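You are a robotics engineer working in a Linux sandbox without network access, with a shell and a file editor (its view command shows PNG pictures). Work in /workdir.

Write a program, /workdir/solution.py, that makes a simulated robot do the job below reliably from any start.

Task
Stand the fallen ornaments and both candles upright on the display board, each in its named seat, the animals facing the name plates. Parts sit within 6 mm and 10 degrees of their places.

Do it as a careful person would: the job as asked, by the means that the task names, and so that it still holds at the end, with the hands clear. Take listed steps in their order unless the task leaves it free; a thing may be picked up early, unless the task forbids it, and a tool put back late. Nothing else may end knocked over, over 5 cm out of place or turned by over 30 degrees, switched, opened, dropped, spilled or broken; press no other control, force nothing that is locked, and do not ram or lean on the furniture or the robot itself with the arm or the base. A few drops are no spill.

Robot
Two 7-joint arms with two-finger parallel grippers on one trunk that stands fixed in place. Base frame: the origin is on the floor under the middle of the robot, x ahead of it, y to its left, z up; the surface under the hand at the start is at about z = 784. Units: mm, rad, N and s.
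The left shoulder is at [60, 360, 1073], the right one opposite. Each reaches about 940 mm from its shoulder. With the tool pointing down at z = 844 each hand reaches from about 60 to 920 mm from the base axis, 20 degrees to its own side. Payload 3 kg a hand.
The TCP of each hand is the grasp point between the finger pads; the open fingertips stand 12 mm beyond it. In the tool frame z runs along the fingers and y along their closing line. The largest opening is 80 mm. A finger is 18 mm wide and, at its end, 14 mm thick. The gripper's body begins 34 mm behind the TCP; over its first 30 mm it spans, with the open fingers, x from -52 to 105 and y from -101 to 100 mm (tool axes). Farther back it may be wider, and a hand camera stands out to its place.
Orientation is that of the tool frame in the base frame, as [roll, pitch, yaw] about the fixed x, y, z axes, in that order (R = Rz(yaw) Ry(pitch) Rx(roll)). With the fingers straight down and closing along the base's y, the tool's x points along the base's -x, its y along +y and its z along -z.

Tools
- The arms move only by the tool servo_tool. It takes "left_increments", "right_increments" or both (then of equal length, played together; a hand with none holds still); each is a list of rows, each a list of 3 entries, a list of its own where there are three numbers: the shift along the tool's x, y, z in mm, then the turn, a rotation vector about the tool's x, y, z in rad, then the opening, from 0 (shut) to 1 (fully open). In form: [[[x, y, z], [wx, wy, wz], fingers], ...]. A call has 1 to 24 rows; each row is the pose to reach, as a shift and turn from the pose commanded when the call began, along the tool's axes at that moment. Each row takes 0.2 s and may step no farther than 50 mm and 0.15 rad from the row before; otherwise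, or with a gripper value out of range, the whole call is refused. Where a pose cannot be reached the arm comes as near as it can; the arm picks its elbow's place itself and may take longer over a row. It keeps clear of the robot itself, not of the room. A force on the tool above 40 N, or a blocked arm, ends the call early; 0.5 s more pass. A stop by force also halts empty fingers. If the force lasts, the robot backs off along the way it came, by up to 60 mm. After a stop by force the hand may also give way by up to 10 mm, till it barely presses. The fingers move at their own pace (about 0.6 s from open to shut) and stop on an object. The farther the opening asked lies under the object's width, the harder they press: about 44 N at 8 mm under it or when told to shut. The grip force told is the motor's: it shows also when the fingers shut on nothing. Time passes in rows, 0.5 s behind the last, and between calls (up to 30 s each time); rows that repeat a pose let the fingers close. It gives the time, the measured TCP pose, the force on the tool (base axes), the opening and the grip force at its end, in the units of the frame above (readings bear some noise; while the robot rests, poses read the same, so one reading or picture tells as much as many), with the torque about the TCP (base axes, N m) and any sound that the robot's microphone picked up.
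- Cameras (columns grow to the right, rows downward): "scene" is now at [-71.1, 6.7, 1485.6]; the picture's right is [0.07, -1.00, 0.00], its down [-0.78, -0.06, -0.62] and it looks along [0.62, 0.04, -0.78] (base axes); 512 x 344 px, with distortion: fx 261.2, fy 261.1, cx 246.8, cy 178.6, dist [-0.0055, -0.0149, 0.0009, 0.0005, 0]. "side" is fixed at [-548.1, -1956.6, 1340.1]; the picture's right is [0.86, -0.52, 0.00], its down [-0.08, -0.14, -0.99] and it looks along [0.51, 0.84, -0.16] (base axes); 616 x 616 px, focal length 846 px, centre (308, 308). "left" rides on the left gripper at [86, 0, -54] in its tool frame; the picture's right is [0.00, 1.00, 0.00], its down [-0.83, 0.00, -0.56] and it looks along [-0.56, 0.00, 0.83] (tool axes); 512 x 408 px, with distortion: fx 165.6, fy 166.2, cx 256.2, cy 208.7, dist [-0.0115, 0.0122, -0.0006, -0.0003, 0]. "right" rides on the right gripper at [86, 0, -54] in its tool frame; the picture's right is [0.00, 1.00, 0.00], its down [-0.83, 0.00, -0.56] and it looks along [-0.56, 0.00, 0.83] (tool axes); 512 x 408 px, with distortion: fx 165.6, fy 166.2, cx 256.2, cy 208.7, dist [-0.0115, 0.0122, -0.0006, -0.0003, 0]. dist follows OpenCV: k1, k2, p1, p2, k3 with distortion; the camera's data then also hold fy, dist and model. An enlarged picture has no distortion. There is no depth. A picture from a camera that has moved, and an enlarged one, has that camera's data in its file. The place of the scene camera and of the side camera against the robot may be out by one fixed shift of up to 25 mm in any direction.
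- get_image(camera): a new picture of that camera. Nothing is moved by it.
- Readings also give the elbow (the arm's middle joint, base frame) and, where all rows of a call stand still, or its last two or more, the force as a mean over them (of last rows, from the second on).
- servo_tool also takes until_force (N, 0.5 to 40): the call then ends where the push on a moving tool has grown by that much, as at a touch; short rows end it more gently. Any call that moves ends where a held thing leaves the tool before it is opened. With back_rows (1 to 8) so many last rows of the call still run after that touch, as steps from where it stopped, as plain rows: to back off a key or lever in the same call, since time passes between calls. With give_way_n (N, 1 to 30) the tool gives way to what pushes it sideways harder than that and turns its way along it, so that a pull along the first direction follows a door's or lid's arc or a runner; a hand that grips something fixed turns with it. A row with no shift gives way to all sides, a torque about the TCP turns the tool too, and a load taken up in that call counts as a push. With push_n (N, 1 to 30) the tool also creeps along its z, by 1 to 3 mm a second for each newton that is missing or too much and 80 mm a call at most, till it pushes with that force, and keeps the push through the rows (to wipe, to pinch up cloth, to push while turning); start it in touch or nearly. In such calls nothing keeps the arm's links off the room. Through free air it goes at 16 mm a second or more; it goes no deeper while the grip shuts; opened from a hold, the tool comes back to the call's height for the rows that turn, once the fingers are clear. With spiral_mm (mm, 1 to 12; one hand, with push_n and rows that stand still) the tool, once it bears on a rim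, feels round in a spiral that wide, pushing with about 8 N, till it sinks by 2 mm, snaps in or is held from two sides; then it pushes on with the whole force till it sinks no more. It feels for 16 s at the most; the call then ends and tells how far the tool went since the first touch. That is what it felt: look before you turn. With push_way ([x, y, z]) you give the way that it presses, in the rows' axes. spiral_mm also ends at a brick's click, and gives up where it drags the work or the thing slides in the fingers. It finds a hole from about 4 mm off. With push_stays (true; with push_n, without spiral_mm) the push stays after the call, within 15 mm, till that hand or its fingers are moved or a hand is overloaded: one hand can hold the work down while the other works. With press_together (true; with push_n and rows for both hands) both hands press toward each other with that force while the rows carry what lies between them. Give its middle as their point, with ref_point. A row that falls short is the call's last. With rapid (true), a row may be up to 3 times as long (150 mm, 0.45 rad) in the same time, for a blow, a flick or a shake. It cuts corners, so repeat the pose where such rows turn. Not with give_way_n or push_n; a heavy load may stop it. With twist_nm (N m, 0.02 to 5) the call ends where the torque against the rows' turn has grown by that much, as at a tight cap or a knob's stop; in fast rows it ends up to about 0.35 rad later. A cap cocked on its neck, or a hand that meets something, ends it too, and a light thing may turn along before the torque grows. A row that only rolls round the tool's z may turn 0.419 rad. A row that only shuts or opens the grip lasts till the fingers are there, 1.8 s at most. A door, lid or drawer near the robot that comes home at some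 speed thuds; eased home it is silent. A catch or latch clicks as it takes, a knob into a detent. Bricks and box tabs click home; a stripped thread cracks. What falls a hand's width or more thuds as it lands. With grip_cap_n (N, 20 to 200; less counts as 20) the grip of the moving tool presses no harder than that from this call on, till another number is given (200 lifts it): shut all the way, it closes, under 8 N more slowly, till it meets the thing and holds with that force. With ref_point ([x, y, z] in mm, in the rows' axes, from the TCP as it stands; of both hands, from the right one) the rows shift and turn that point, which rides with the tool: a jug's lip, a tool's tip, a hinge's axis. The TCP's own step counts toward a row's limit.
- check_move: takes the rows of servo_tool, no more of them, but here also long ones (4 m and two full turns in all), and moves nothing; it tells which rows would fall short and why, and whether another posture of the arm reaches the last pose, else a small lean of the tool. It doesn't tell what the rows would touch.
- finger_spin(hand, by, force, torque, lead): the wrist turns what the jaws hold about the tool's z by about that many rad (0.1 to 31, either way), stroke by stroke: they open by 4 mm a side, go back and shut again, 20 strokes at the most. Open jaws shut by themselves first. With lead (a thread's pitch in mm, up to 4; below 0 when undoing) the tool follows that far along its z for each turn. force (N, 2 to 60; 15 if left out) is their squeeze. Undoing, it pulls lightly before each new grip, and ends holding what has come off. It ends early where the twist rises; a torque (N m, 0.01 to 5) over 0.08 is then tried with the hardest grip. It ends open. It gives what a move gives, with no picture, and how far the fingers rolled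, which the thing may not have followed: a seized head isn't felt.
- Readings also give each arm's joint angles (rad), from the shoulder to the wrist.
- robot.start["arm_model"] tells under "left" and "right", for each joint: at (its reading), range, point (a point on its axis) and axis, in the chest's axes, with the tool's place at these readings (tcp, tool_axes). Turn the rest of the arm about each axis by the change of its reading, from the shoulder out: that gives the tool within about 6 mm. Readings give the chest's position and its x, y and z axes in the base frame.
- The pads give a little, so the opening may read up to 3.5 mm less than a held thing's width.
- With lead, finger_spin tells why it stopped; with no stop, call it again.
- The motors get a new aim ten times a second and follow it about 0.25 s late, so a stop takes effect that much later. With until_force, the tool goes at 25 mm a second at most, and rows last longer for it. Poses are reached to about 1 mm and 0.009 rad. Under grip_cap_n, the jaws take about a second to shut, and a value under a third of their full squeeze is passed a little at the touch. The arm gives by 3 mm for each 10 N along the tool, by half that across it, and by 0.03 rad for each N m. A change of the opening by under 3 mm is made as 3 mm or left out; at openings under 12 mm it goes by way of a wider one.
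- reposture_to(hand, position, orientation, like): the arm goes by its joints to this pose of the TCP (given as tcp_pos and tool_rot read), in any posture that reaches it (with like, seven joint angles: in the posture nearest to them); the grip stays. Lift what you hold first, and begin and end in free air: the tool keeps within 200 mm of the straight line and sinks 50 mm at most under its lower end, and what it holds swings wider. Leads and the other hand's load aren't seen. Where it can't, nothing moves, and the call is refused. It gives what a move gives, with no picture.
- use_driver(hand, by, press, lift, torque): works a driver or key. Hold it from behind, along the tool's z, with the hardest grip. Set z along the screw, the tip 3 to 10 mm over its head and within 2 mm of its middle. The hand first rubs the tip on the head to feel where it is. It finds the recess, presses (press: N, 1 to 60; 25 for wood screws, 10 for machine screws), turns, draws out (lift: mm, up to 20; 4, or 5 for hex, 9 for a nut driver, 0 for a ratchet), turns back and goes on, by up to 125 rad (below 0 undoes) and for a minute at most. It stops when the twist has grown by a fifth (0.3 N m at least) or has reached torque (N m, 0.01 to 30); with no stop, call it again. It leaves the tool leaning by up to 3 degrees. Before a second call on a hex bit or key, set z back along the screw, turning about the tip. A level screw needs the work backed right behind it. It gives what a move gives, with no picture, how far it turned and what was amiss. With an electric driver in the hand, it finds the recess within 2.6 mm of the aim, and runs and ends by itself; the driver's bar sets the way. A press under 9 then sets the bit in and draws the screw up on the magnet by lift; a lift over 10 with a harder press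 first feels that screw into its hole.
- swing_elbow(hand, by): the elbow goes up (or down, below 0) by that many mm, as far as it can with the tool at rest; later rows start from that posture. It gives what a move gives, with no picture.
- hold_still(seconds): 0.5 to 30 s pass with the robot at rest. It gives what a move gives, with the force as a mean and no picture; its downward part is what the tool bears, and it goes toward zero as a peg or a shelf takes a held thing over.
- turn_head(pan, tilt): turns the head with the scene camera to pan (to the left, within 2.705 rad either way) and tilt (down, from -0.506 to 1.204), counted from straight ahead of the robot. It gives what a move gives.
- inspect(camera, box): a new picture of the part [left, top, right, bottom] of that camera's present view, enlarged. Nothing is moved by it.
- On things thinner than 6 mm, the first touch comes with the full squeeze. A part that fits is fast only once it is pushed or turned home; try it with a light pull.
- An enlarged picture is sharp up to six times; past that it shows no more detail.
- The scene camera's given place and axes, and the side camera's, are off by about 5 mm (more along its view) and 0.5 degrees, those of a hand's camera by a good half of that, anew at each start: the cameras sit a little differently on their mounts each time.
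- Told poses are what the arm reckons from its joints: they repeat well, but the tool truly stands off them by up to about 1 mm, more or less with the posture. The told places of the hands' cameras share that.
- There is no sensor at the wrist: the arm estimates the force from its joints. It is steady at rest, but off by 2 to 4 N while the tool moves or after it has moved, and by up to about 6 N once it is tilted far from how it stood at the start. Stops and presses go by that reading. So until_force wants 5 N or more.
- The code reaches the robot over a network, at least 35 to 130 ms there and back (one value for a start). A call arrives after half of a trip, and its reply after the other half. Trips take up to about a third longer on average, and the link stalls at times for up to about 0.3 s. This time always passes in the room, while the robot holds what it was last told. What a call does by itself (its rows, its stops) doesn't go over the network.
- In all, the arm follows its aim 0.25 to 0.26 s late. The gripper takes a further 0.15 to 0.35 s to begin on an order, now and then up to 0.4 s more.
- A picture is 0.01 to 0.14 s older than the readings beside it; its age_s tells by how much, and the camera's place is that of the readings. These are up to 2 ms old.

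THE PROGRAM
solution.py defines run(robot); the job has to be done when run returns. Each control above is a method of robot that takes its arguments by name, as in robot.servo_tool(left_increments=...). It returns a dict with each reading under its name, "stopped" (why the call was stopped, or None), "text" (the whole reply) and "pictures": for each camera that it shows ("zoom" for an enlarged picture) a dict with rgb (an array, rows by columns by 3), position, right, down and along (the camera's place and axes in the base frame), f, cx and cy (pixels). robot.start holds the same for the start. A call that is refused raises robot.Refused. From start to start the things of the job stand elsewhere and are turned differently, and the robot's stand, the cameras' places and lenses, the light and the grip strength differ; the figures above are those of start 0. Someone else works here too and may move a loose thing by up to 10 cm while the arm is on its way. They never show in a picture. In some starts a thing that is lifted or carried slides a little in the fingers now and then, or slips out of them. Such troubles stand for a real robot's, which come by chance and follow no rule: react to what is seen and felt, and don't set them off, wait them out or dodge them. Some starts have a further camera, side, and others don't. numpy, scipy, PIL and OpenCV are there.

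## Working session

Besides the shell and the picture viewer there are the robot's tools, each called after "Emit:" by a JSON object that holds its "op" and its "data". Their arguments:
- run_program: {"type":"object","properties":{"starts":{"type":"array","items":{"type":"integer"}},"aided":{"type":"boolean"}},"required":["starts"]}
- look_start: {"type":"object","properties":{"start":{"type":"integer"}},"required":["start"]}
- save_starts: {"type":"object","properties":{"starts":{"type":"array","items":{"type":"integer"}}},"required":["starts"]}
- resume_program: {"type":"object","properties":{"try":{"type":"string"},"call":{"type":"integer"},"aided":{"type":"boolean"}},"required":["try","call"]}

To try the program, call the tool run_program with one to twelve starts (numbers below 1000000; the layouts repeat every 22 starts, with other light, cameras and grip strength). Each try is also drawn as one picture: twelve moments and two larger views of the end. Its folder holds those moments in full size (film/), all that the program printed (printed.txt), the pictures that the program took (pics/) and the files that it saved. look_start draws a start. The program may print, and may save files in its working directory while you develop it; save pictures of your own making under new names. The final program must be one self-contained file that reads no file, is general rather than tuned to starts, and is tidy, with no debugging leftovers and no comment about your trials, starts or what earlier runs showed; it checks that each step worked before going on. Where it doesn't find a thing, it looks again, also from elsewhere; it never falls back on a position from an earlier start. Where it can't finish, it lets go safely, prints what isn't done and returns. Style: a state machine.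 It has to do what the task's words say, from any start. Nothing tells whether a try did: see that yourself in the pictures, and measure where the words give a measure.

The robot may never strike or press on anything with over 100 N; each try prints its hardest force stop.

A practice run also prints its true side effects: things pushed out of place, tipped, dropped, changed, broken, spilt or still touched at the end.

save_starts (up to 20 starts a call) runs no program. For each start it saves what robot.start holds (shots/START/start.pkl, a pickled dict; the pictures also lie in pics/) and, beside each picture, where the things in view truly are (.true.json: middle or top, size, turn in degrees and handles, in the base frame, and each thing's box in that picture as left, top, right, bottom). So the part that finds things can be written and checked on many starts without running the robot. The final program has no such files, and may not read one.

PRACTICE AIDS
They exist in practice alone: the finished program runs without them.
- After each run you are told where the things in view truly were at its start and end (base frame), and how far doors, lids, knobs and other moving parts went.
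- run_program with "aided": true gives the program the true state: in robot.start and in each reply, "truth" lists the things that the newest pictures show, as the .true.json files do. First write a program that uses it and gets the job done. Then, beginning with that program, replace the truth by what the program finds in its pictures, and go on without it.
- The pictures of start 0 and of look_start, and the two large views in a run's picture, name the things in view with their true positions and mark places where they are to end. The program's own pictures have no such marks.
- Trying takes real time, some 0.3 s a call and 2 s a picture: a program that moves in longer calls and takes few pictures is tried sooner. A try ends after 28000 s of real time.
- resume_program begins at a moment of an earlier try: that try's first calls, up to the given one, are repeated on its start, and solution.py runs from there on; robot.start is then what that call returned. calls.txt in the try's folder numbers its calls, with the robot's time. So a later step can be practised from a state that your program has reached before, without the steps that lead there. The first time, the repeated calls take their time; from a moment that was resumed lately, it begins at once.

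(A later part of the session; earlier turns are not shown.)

View /workdir/runs/020_start13/film.png

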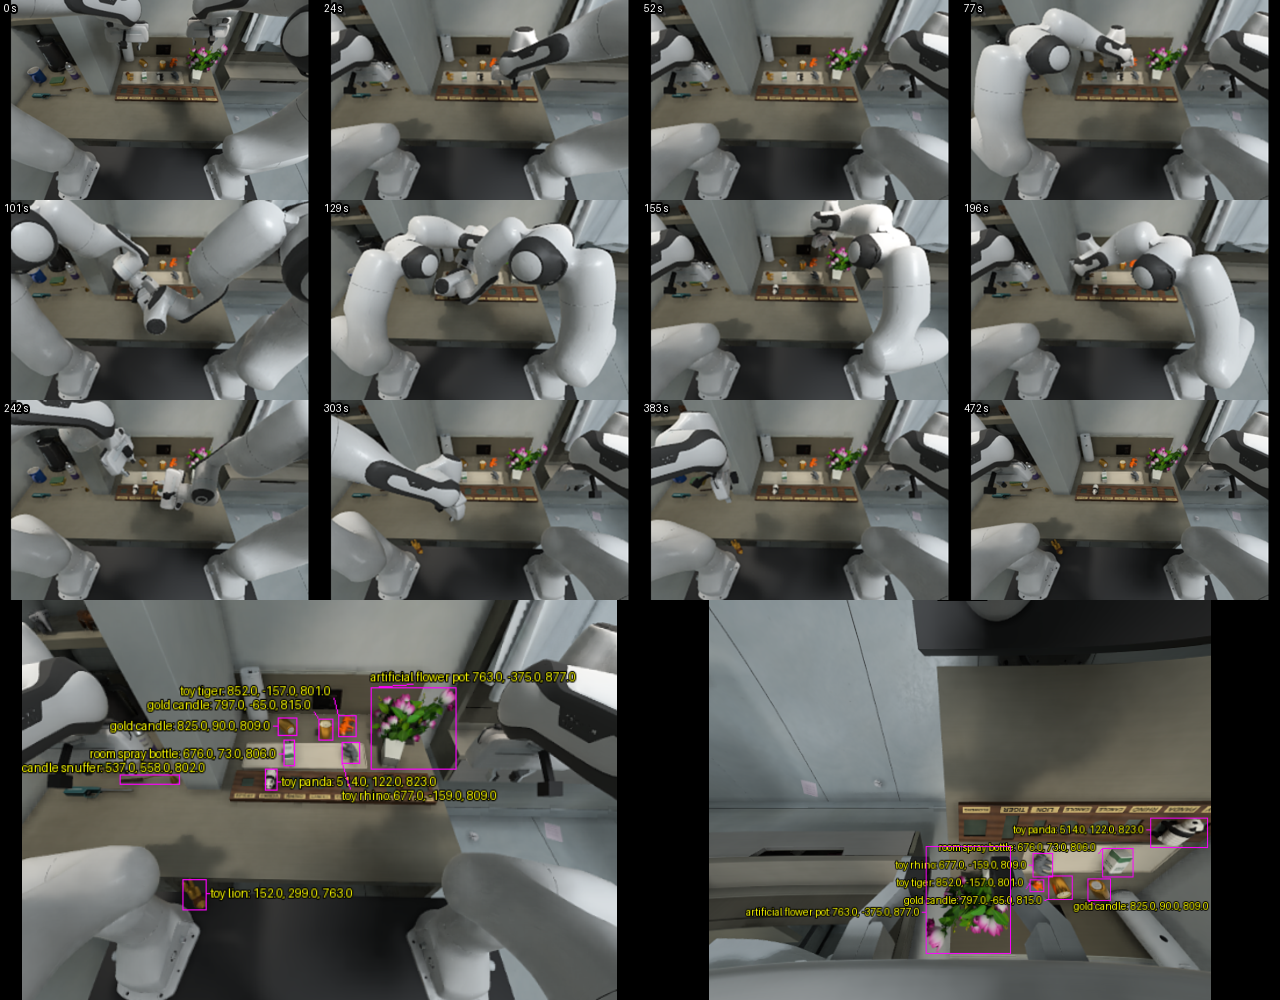

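```bash
cd /workdir && ls -la . src dev tools runs && wc -l src/*.py && cat tools/build.sh tools/run.sh
```

```text
.:
total 168
drwxr-xr-x 12 agent agent   4096 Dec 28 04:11 .
drwxr-xr-x 22 root  root    4096 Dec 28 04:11 ..
drwxr-xr-x  2 agent agent   4096 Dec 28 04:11 __pycache__
drwxr-xr-x  2 agent agent   4096 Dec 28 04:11 dev
drwxr-xr-x  2 agent agent   4096 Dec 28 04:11 pics
drwxr-xr-x 28 agent agent   4096 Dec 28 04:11 runs
drwxr-xr-x 42 agent agent   4096 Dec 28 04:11 shots
-rw-r--r--  1 agent agent 121495 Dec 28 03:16 solution.py
drwxr-xr-x  2 agent agent   4096 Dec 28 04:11 src
drwxr-xr-x  2 agent agent   4096 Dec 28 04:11 src_018
drwxr-xr-x  3 agent agent   4096 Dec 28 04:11 start0
drwxr-xr-x  2 agent agent   4096 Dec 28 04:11 tools
drwxr-xr-x  2 agent agent   4096 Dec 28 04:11 viz

dev:
total 96
drwxr-xr-x  2 agent agent 4096 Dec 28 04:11 .
drwxr-xr-x 12 agent agent 4096 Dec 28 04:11 ..
-rw-r--r--  1 agent agent 3120 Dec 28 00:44 base.py
-rw-r--r--  1 agent agent 1459 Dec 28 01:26 collect.py
-rw-r--r--  1 agent agent  621 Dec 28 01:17 common.py
-rw-r--r--  1 agent agent  831 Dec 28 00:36 e1.py
-rw-r--r--  1 agent agent 1010 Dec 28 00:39 e2.py
-rw-r--r--  1 agent agent 1315 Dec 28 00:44 e3.py
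-rw-r--r--  1 agent agent 1765 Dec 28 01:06 e4.py
-rw-r--r--  1 agent agent 2024 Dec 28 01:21 e5.py
-rw-r--r--  1 agent agent  964 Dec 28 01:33 e6.py
-rw-r--r--  1 agent agent 1325 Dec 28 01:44 e7.py
-rw-r--r--  1 agent agent  752 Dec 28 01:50 ev1.py
-rw-r--r--  1 agent agent 3096 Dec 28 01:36 f1.py
-rw-r--r--  1 agent agent 1635 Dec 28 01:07 fake.py
-rw-r--r--  1 agent agent 2744 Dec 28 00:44 kin.py
-rw-r--r--  1 agent agent 1184 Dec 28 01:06 minicell.py
-rw-r--r--  1 agent agent 3331 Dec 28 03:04 offline.py
-rw-r--r--  1 agent agent 2062 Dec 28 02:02 plan0.py
-rw-r--r--  1 agent agent 1326 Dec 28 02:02 record.py
-rw-r--r--  1 agent agent 4494 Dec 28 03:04 trace.py
-rw-r--r--  1 agent agent 3149 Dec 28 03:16 turn.py
-rw-r--r--  1 agent agent 1135 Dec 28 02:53 view.py

runs:
total 112
drwxr-xr-x 28 agent agent 4096 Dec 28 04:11 .
drwxr-xr-x 12 agent agent 4096 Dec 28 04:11 ..
drwxr-xr-x  2 agent agent 4096 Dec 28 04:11 004_start0
drwxr-xr-x  2 agent agent 4096 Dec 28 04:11 005_start0
drwxr-xr-x  2 agent agent 4096 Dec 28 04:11 006_start0
drwxr-xr-x  2 agent agent 4096 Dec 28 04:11 007_start0
drwxr-xr-x  2 agent agent 4096 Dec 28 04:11 008_start0
drwxr-xr-x  2 agent agent 4096 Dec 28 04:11 009_start0
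drwxr-xr-x  2 agent agent 4096 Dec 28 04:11 010_start0
drwxr-xr-x  2 agent agent 4096 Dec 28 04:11 011_start0
drwxr-xr-x  2 agent agent 4096 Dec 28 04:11 012_start0
drwxr-xr-x  2 agent agent 4096 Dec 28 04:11 013_start1
drwxr-xr-x  2 agent agent 4096 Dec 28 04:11 014_start12
drwxr-xr-x  2 agent agent 4096 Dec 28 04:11 014_start18
drwxr-xr-x  2 agent agent 4096 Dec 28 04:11 014_start19
drwxr-xr-x  2 agent agent 4096 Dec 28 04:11 014_start2
drwxr-xr-x  2 agent agent 4096 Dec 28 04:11 014_start27
drwxr-xr-x  2 agent agent 4096 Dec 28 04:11 015_start1
drwxr-xr-x  2 agent agent 4096 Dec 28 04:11 016_start0
drwxr-xr-x  2 agent agent 4096 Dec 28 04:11 016_start11
drwxr-xr-x  2 agent agent 4096 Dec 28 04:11 016_start13
drwxr-xr-x  2 agent agent 4096 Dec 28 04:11 016_start16
drwxr-xr-x  2 agent agent 4096 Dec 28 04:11 016_start21
drwxr-xr-x  2 agent agent 4096 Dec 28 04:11 016_start5
drwxr-xr-x  2 agent agent 4096 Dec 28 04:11 017_start0
drwxr-xr-x  2 agent agent 4096 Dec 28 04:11 018_start0
drwxr-xr-x  2 agent agent 4096 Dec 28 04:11 019_start13
drwxr-xr-x  2 agent agent 4096 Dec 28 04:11 020_start13

src:
total 144
drwxr-xr-x  2 agent agent  4096 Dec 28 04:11 .
drwxr-xr-x 12 agent agent  4096 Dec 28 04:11 ..
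-rw-r--r--  1 agent agent  5584 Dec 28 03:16 10_geometry.py
-rw-r--r--  1 agent agent  8344 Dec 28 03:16 30_arm.py
-rw-r--r--  1 agent agent 14546 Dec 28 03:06 35_shapes.py
-rw-r--r--  1 agent agent  2359 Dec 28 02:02 36_room.py
-rw-r--r--  1 agent agent 11132 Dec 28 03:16 40_hand.py
-rw-r--r--  1 agent agent  7934 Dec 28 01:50 50_camera.py
-rw-r--r--  1 agent agent  5172 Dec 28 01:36 52_board.py
-rw-r--r--  1 agent agent 10496 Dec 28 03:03 54_finder.py
-rw-r--r--  1 agent agent  3356 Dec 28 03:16 60_cell.py
-rw-r--r--  1 agent agent  5280 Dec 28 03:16 62_reach.py
-rw-r--r--  1 agent agent  3764 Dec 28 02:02 64_survey.py
-rw-r--r--  1 agent agent  8172 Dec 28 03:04 66_search.py
-rw-r--r--  1 agent agent 12692 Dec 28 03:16 70_plans.py
-rw-r--r--  1 agent agent  7220 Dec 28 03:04 80_skills.py
-rw-r--r--  1 agent agent  6475 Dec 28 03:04 90_job.py

tools:
total 2316
drwxr-xr-x  2 agent agent    4096 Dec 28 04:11 .
drwxr-xr-x 12 agent agent    4096 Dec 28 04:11 ..
-rw-r--r--  1 agent agent    3423 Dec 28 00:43 ba.py
-rwxr-xr-x  1 agent agent     226 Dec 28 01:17 build.sh
-rw-r--r--  1 agent agent    1712 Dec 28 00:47 cam.py
-rw-r--r--  1 agent agent    3155 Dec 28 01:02 carve.py
-rw-r--r--  1 agent agent    6357 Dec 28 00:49 fitlib.py
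-rw-r--r--  1 agent agent 2273888 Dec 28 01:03 flowers.npy
-rw-r--r--  1 agent agent     902 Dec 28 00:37 grid.py
-rw-r--r--  1 agent agent     325 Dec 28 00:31 mont.py
-rw-r--r--  1 agent agent    2025 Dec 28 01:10 poses0.pkl
-rw-r--r--  1 agent agent   10054 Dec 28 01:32 poses1.pkl
-rw-r--r--  1 agent agent    4337 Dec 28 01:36 recal.pkl
-rw-r--r--  1 agent agent    1493 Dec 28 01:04 rests.py
-rwxr-xr-x  1 agent agent     279 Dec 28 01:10 run.sh
-rw-r--r--  1 agent agent    1998 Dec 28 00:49 shapes0.py
-rw-r--r--  1 agent agent    5187 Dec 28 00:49 shapes1.pkl
-rw-r--r--  1 agent agent     645 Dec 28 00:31 summ.py
-rw-r--r--  1 agent agent    1095 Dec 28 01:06 t1.py
   159 src/10_geometry.py
   158 src/30_arm.py
   244 src/35_shapes.py
    43 src/36_room.py
   230 src/40_hand.py
   152 src/50_camera.py
    94 src/52_board.py
   182 src/54_finder.py
    81 src/60_cell.py
    92 src/62_reach.py
    76 src/64_survey.py
   154 src/66_search.py
   228 src/70_plans.py
   158 src/80_skills.py
   161 src/90_job.py
  2212 total
#!/bin/bash
# usage: tools/build.sh [dev files] : solution.py from the modules and optional dev files
cat /workdir/src/*.py "$@" > /workdir/solution.py; python3 -m py_compile /workdir/solution.py && wc -l /workdir/solution.py
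#!/bin/bash
# usage: tools/run.sh script.py args : runs the script after all modules and the offline helpers
f=$1; shift; cat /workdir/src/*.py /workdir/dev/offline.py /workdir/dev/fake.py $f > /tmp/all_$$.py; OMP_NUM_THREADS=1 OPENBLAS_NUM_THREADS=1 python3 /tmp/all_$$.py "$@"
```

```bash
cd /workdir && cat src/00* src/10_geometry.py src/2* src/30_arm.py 2>/dev/null
```

```text
import functools
import itertools
import math

import cv2
import numpy as np
from scipy import ndimage
from scipy.sparse.csgraph import dijkstra
from scipy.spatial.distance import cdist
from scipy.spatial.transform import Rotation


class Trouble(Exception):
    """A step did not work; the state machine recovers and looks again."""


class Refusal(Trouble):
    """The robot would not do a call, and nothing has moved."""


# ------------------------------------------------------------------ geometry

DEG = math.pi / 180
X, Y, Z = np.eye(3)
HANDS = ("left", "right")


def unit(v):
    v = np.asarray(v, float)
    return v / np.linalg.norm(v, axis=-1, keepdims=True)


def turn(axis, degrees):
    return Rotation.from_rotvec(np.asarray(axis, float) * degrees * DEG).as_matrix()


def rotvec(matrix):
    return Rotation.from_matrix(matrix).as_rotvec()


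def pose(rotation=None, position=(0, 0, 0)):
    result = np.eye(4)
    if rotation is not None:
        result[:3, :3] = rotation
    result[:3, 3] = position
    return result


def inverse(frame):
    return np.linalg.inv(frame)


def apply(frames, points):
    """Points (n, 3) or one point through one frame or a stack of frames."""
    points = np.asarray(points, float)
    moved = np.atleast_2d(points) @ np.swapaxes(frames[..., :3, :3], -1, -2) + frames[..., None, :3, 3]
    return moved[..., 0, :] if points.ndim == 1 else moved


def shifted(frame, shift):
    """The frame moved along the base axes."""
    return pose(None, shift) @ frame


def backed(tool, distance):
    """The tool drawn back along its fingers."""
    return tool @ pose(None, (0, 0, -distance))


def twist(change):
    """A small motion from a shift and a rotation vector."""
    return pose(Rotation.from_rotvec(change[3:]).as_matrix(), change[:3])


def difference(a, b, at=(0, 0, 0)):
    """Distance in mm (of the point 'at') and angle in degrees between two frames."""
    angle = np.linalg.norm(rotvec(a[:3, :3].T @ b[:3, :3])) / DEG
    return float(np.linalg.norm(apply(a, at) - apply(b, at))), float(angle)


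def departs(a, b, distance, angle, at=(0, 0, 0)):
    return np.greater(difference(a, b, at), (distance, angle)).any()


def nearest(frames, frame):
    return min(frames, key=lambda one: difference(one, frame)[1])


def tool_pose(position, approach, closing):
    z = unit(approach)
    y = unit(closing - z * np.dot(closing, z))
    return pose(np.column_stack([np.cross(y, z), y, z]), position)


def looking(eye, target):
    """A frame at the eye whose z points at the target."""
    sight = unit(target - eye)
    return tool_pose(eye, sight, np.eye(3)[np.abs(sight).argmin()])


def hanging(position, yaw=0, lean=0):
    """The tool pointing down, turned about the vertical and leant toward its camera."""
    return pose(turn(Z, yaw) @ turn(Y, 180 - lean), position)


class Boxes:
    """Oriented boxes, each given as (frame, lower corner, upper corner)."""

    def __init__(self, boxes):
        self.boxes = [(frame, np.array(low, float), np.array(high, float)) for frame, low, high in boxes]
        self.axes = np.hstack([frame[:3, :3] for frame, _, _ in self.boxes])
        self.offset = np.hstack([apply(frame, (low + high) / 2) @ frame[:3, :3] for frame, low, high in self.boxes])
        self.half = np.array([(high - low) / 2 for _, low, high in self.boxes])

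    def distance(self, points):
        """Signed distance of each point to the nearest box."""
        out = np.abs(points @ self.axes - self.offset).reshape(points.shape[:-1] + self.half.shape) - self.half
        deepest = np.maximum(np.maximum(out[..., 0], out[..., 1]), out[..., 2])
        out = np.maximum(out, 0)
        return (np.sqrt(np.einsum("...i,...i->...", out, out)) + np.minimum(deepest, 0)).min(-1)

    def cut(self, eye, points, grow):
        """Whether a box, grown a little, lies between the eye and each point."""
        start = (eye @ self.axes - self.offset).reshape(self.half.shape)
        way = ((points - eye) @ self.axes).reshape((-1,) + self.half.shape)
        way[way == 0] = 1e-9
        middle, spread = -start / way, (self.half + grow) / np.abs(way)
        enter, leave = (middle - spread).max(2), (middle + spread).min(2)
        return ((enter < leave) & (enter > 0) & (enter < 1.02)).any(1)

    def edge_points(self, spacing):
        points = []
        for frame, low, high in self.boxes:
            counts = np.ceil((high - low) / spacing).astype(int) + 1
            grid = np.array(list(itertools.product(*map(np.linspace, low, high, counts))))
            points.append(apply(frame, grid[((grid == low) | (grid == high)).sum(1) >= 2]))
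        return np.vstack(points)

    def moved(self, frame):
        return [(frame @ own, low, high) for own, low, high in self.boxes]


def move_balls(frames, balls):
    centres = apply(frames, balls[:, :3])
    return np.concatenate([centres, np.broadcast_to(balls[:, 3:], centres.shape[:-1] + (1,))], -1)


def screened(eye, points, balls):
    """Whether a ball lies between the eye and each point."""
    centres, ranges = balls[:, :3] - eye, np.linalg.norm(points - eye, axis=1, keepdims=True)
    along = ((points - eye) / ranges) @ centres.T
    return (((centres ** 2).sum(1) - along ** 2 < (balls[:, 3] + 1) ** 2) & (along > 0) & (along < ranges)).any(1)


def ball_gaps(moving, fixed):
    """Least gap between each set of moving balls (n, k, 4) and the fixed balls (m, 4)."""
    flat = moving.reshape(-1, 4)
    gaps = (cdist(flat[:, :3], fixed[:, :3]) - fixed[:, 3]).min(1) - flat[:, 3]
    return gaps.reshape(moving.shape[:2]).min(1)


# ------------------------------------------------------- the robot's own body

OPENING = 80.0
PAD_MIDDLE = 3.0
WRIST_BALLS = np.array([(0, 0, -135, 46), (0, 0, -175, 46), (0, 0, -210, 47), (42, 55, -140, 30),
                        (42, -55, -140, 30), (0, 80, -120, 16), (0, -80, -120, 16)], float)


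class Gripper:
    """The hand's outline in its tool frame, for one opening."""

    known = {}

    def __init__(self, opening):
        half, same = opening / 2, np.eye(4)
        fingers = [(side, low, high) for side in (same, pose(turn(Z, 180))) for low, high in (
            ((-9, half, -7), (9, half + 14, 12)),
            ((-10, half + 3, -15), (10, half + 20, -7)),
            ((-10.5, half + 3, -34), (10.5, half + 26.5, -15)))]
        palm = [(same, (-20, -101, -46), (20, 101, -34))]
        body = [(same, (-25, -102, -114), (25, 102, -46)),
                (same, (-53, -16, -84), (-25, 16, -41)),
                (pose(turn(Y, -34), (90.5, 0, -64.5)), (-12.5, -16, -16), (12.5, 16, 16)),
                (pose(turn(Y, -21), (52, 0, -82)), (-30, -7, -7), (30, 7, 7))]
        self.in_view = Boxes(fingers + palm)
        self.boxes = Boxes(fingers + palm + body)
        self.points = np.pad(self.boxes.edge_points(26), ((0, 0), (0, 1)))
        self.fine_points = np.pad(self.boxes.edge_points(6), ((0, 0), (0, 1)))

    @classmethod
    def at(cls, opening):
        opening = round(float(np.clip(opening, 0, OPENING)))
        if opening not in cls.known:
            cls.known[opening] = cls(opening)
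        return cls.known[opening]


class Obstacles:
    """Boxes and balls that a hand, its arm and its load have to keep clear of."""

    def __init__(self, boxes, balls):
        self.boxes = Boxes(boxes)
        self.balls = np.vstack(list(balls) + [[(0, 0, -1e4, 0)]])

    def near(self, balls, reach=60):
        centres, radii = balls[..., :3].reshape(-1, 3), balls[..., 3:].reshape(-1, 1)
        low, high = (centres - radii).min(0) - reach, (centres + radii).max(0) + reach
        inside = ((self.balls[:, :3] + self.balls[:, 3:] > low) & (self.balls[:, :3] - self.balls[:, 3:] < high)).all(1)
        inside[-1] = True
        return self.balls[inside]

    def hide(self, eye, points):
        return screened(eye, points, self.balls) | self.boxes.cut(eye, points, 0)

    def ball_gap(self, balls):
        """Clearance of each set of balls (n, k, 4)."""
        to_boxes = (self.boxes.distance(balls[..., :3]) - balls[..., 3]).min(1)
        return np.minimum(to_boxes, ball_gaps(balls, self.near(balls)))

    def hand_gap(self, tools, opening):
        """Clearance of the gripper and its wrist at each tool pose (n, 4, 4)."""
        gripper = Gripper.at(opening)
        points = move_balls(tools, gripper.points)
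        near = self.near(points)
        to_balls = (gripper.boxes.distance(apply(inverse(tools), near[:, :3])) - near[:, 3]).min(1)
        to_boxes = self.boxes.distance(points[..., :3]).min(1)
        return np.minimum(np.minimum(to_balls, to_boxes), self.ball_gap(move_balls(tools, WRIST_BALLS)))


class Arm:
    """Kinematics and rough outline of one arm, from the robot's arm model."""

    REST = np.array([0, -0.3, 0, 2.2, 0, 1.2, -0.4])
    STIFFNESS = np.array([0.05, 0.1, 0.6, 0, 0.15, 0, 0.02])
    ELBOW_STRETCHED, WRIST_FOLDED = 0.64, 0.42

    def __init__(self, model, chest):
        self.at = np.array(model["at"])
        self.low, self.high = np.array(model["range"]).T
        self.low[[3, 5]] = self.ELBOW_STRETCHED, self.WRIST_FOLDED
        self.points = apply(chest, model["point"])
        self.axes = unit(model["axis"]) @ chest[:3, :3].T
        self.tool = chest @ pose(Rotation.from_matrix(np.array(model["tool_axes"]).T).as_matrix(), model["tcp"])
        self.cross = np.array([np.cross(np.eye(3), axis) for axis in self.axes])
        self.shoulder = self.points[1]
        self.column = np.array([(*(self.shoulder - Z * drop), radius)
                                for drop, radius in ((0, 125), (110, 70), (190, 75), (270, 100))])
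        upper, elbow, wrist = self.points[2], self.points[3], self.points[4]
        back = self.axes[4] * np.sign(self.axes[4] @ (elbow - wrist))
        inward = -self.axes[5] * np.sign(self.shoulder[1])
        balls = [(2, self.shoulder + (upper - self.shoulder) * t, 66) for t in (0.45, 0.75)]
        balls += [(3, elbow + self.axes[3] * side, 62) for side in (-50, 50)]
        balls += [(4, wrist + back * along + inward * side, radius) for along, side, radius in (
            (330, 0, 62), (270, 0, 60), (215, 15, 60), (165, 60, 50), (115, 82, 44), (65, 88, 46),
            (0, 78, 55), (0, 30, 56), (0, 0, 54))]
        self.link = np.array([link for link, _, _ in balls])
        self.balls = np.array([(*centre, radius) for _, centre, radius in balls])

    def links(self, joints):
        """Motion of each link from the model's posture: (n, 7, 4, 4) for joints (n, 7)."""
        angle = (joints - self.at)[..., None, None]
        steps = np.zeros(joints.shape + (4, 4))
        steps[..., :3, :3] = np.eye(3) + np.sin(angle) * self.cross + (1 - np.cos(angle)) * (self.cross @ self.cross)
        steps[..., :3, 3] = self.points - np.einsum("nkij,kj->nki", steps[..., :3, :3], self.points)
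        steps[..., 3, 3] = 1
        for k in range(1, 7):
            steps[:, k] = steps[:, k - 1] @ steps[:, k]
        return steps

    def outline(self, joints):
        """Tool poses and the balls of the links."""
        links = self.links(joints)
        own = links[:, self.link]
        balls = np.tile(self.balls, (len(joints), 1, 1))
        balls[..., :3] = np.einsum("nkij,kj->nki", own[..., :3, :3], self.balls[:, :3]) + own[..., :3, 3]
        return links[:, 6] @ self.tool, balls

    def refine(self, tools, joints, rounds, relax):
        """Damped least squares from the given joints; returns the joints and which of them arrived."""
        joints = joints.copy()
        for k in range(rounds):
            links = self.links(joints)
            now = links[:, 6] @ self.tool
            error = np.hstack([(tools[:, :3, 3] - now[:, :3, 3]) / 300,
                               rotvec(tools[:, :3, :3] @ np.swapaxes(now[:, :3, :3], 1, 2))])
            axes = np.einsum("nkij,kj->nki", links[..., :3, :3], self.axes)
            points = np.einsum("nkij,kj->nki", links[..., :3, :3], self.points) + links[..., :3, 3]
            jacobian = np.concatenate([np.cross(axes, now[:, None, :3, 3] - points) / 300, axes], 2)
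            pull = np.zeros_like(joints)
            if relax and k < rounds - 6:
                pull = 0.6 * self.STIFFNESS * (self.REST - joints)
                pull += np.maximum(0, self.low + 0.4 - joints) - np.maximum(0, joints - self.high + 0.4)
            rest = error - np.einsum("nki,nk->ni", jacobian, pull)
            solved = np.linalg.solve(np.swapaxes(jacobian, 1, 2) @ jacobian + 1e-3 * np.eye(6), rest[..., None])
            step = pull + (jacobian @ solved)[..., 0]
            step *= np.minimum(1, 0.5 / np.maximum(np.abs(step).max(1, keepdims=True), 1e-9))
            joints = np.clip(joints + step, self.low + 0.08, self.high - 0.08)
        return joints, np.linalg.norm(error, axis=1) < 0.003

    def postures(self, tools):
        """Several postures for each tool pose (n, k, 7) and their costs (n, k), infinite where there is none."""
        seeds = np.array([(0, 0.1, 0, 2.0, q5, 1.2, q7) for q5 in (-1.2, 1.2) for q7 in (-2.6, -0.8, 1.0)])
        seeds = np.tile(seeds, (len(tools), 1, 1))
        wrist = apply(tools, (0, 0, -200)) - self.shoulder
        seeds[..., 0] = np.arctan2(wrist[:, 1], wrist[:, 0])[:, None] * self.axes[0, 2]
        joints, found = self.refine(np.repeat(tools, seeds.shape[1], 0), seeds.reshape(-1, 7), 32, True)
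        return joints.reshape(seeds.shape), np.where(found, self.awkwardness(joints), np.inf).reshape(seeds.shape[:2])

    def awkwardness(self, joints):
        slack = np.minimum(joints - self.low, self.high - joints)
        return (self.STIFFNESS * (joints - self.REST) ** 2 + 20 * np.maximum(0, 0.4 - slack) ** 2).sum(-1)

    def follow(self, joints, tools):
        """Joints along a run of tool poses, or None where the arm cannot follow."""
        path, found = self.refine(tools, np.tile(joints, (len(tools), 1)), 14, False)
        return path if found.all() else None
```

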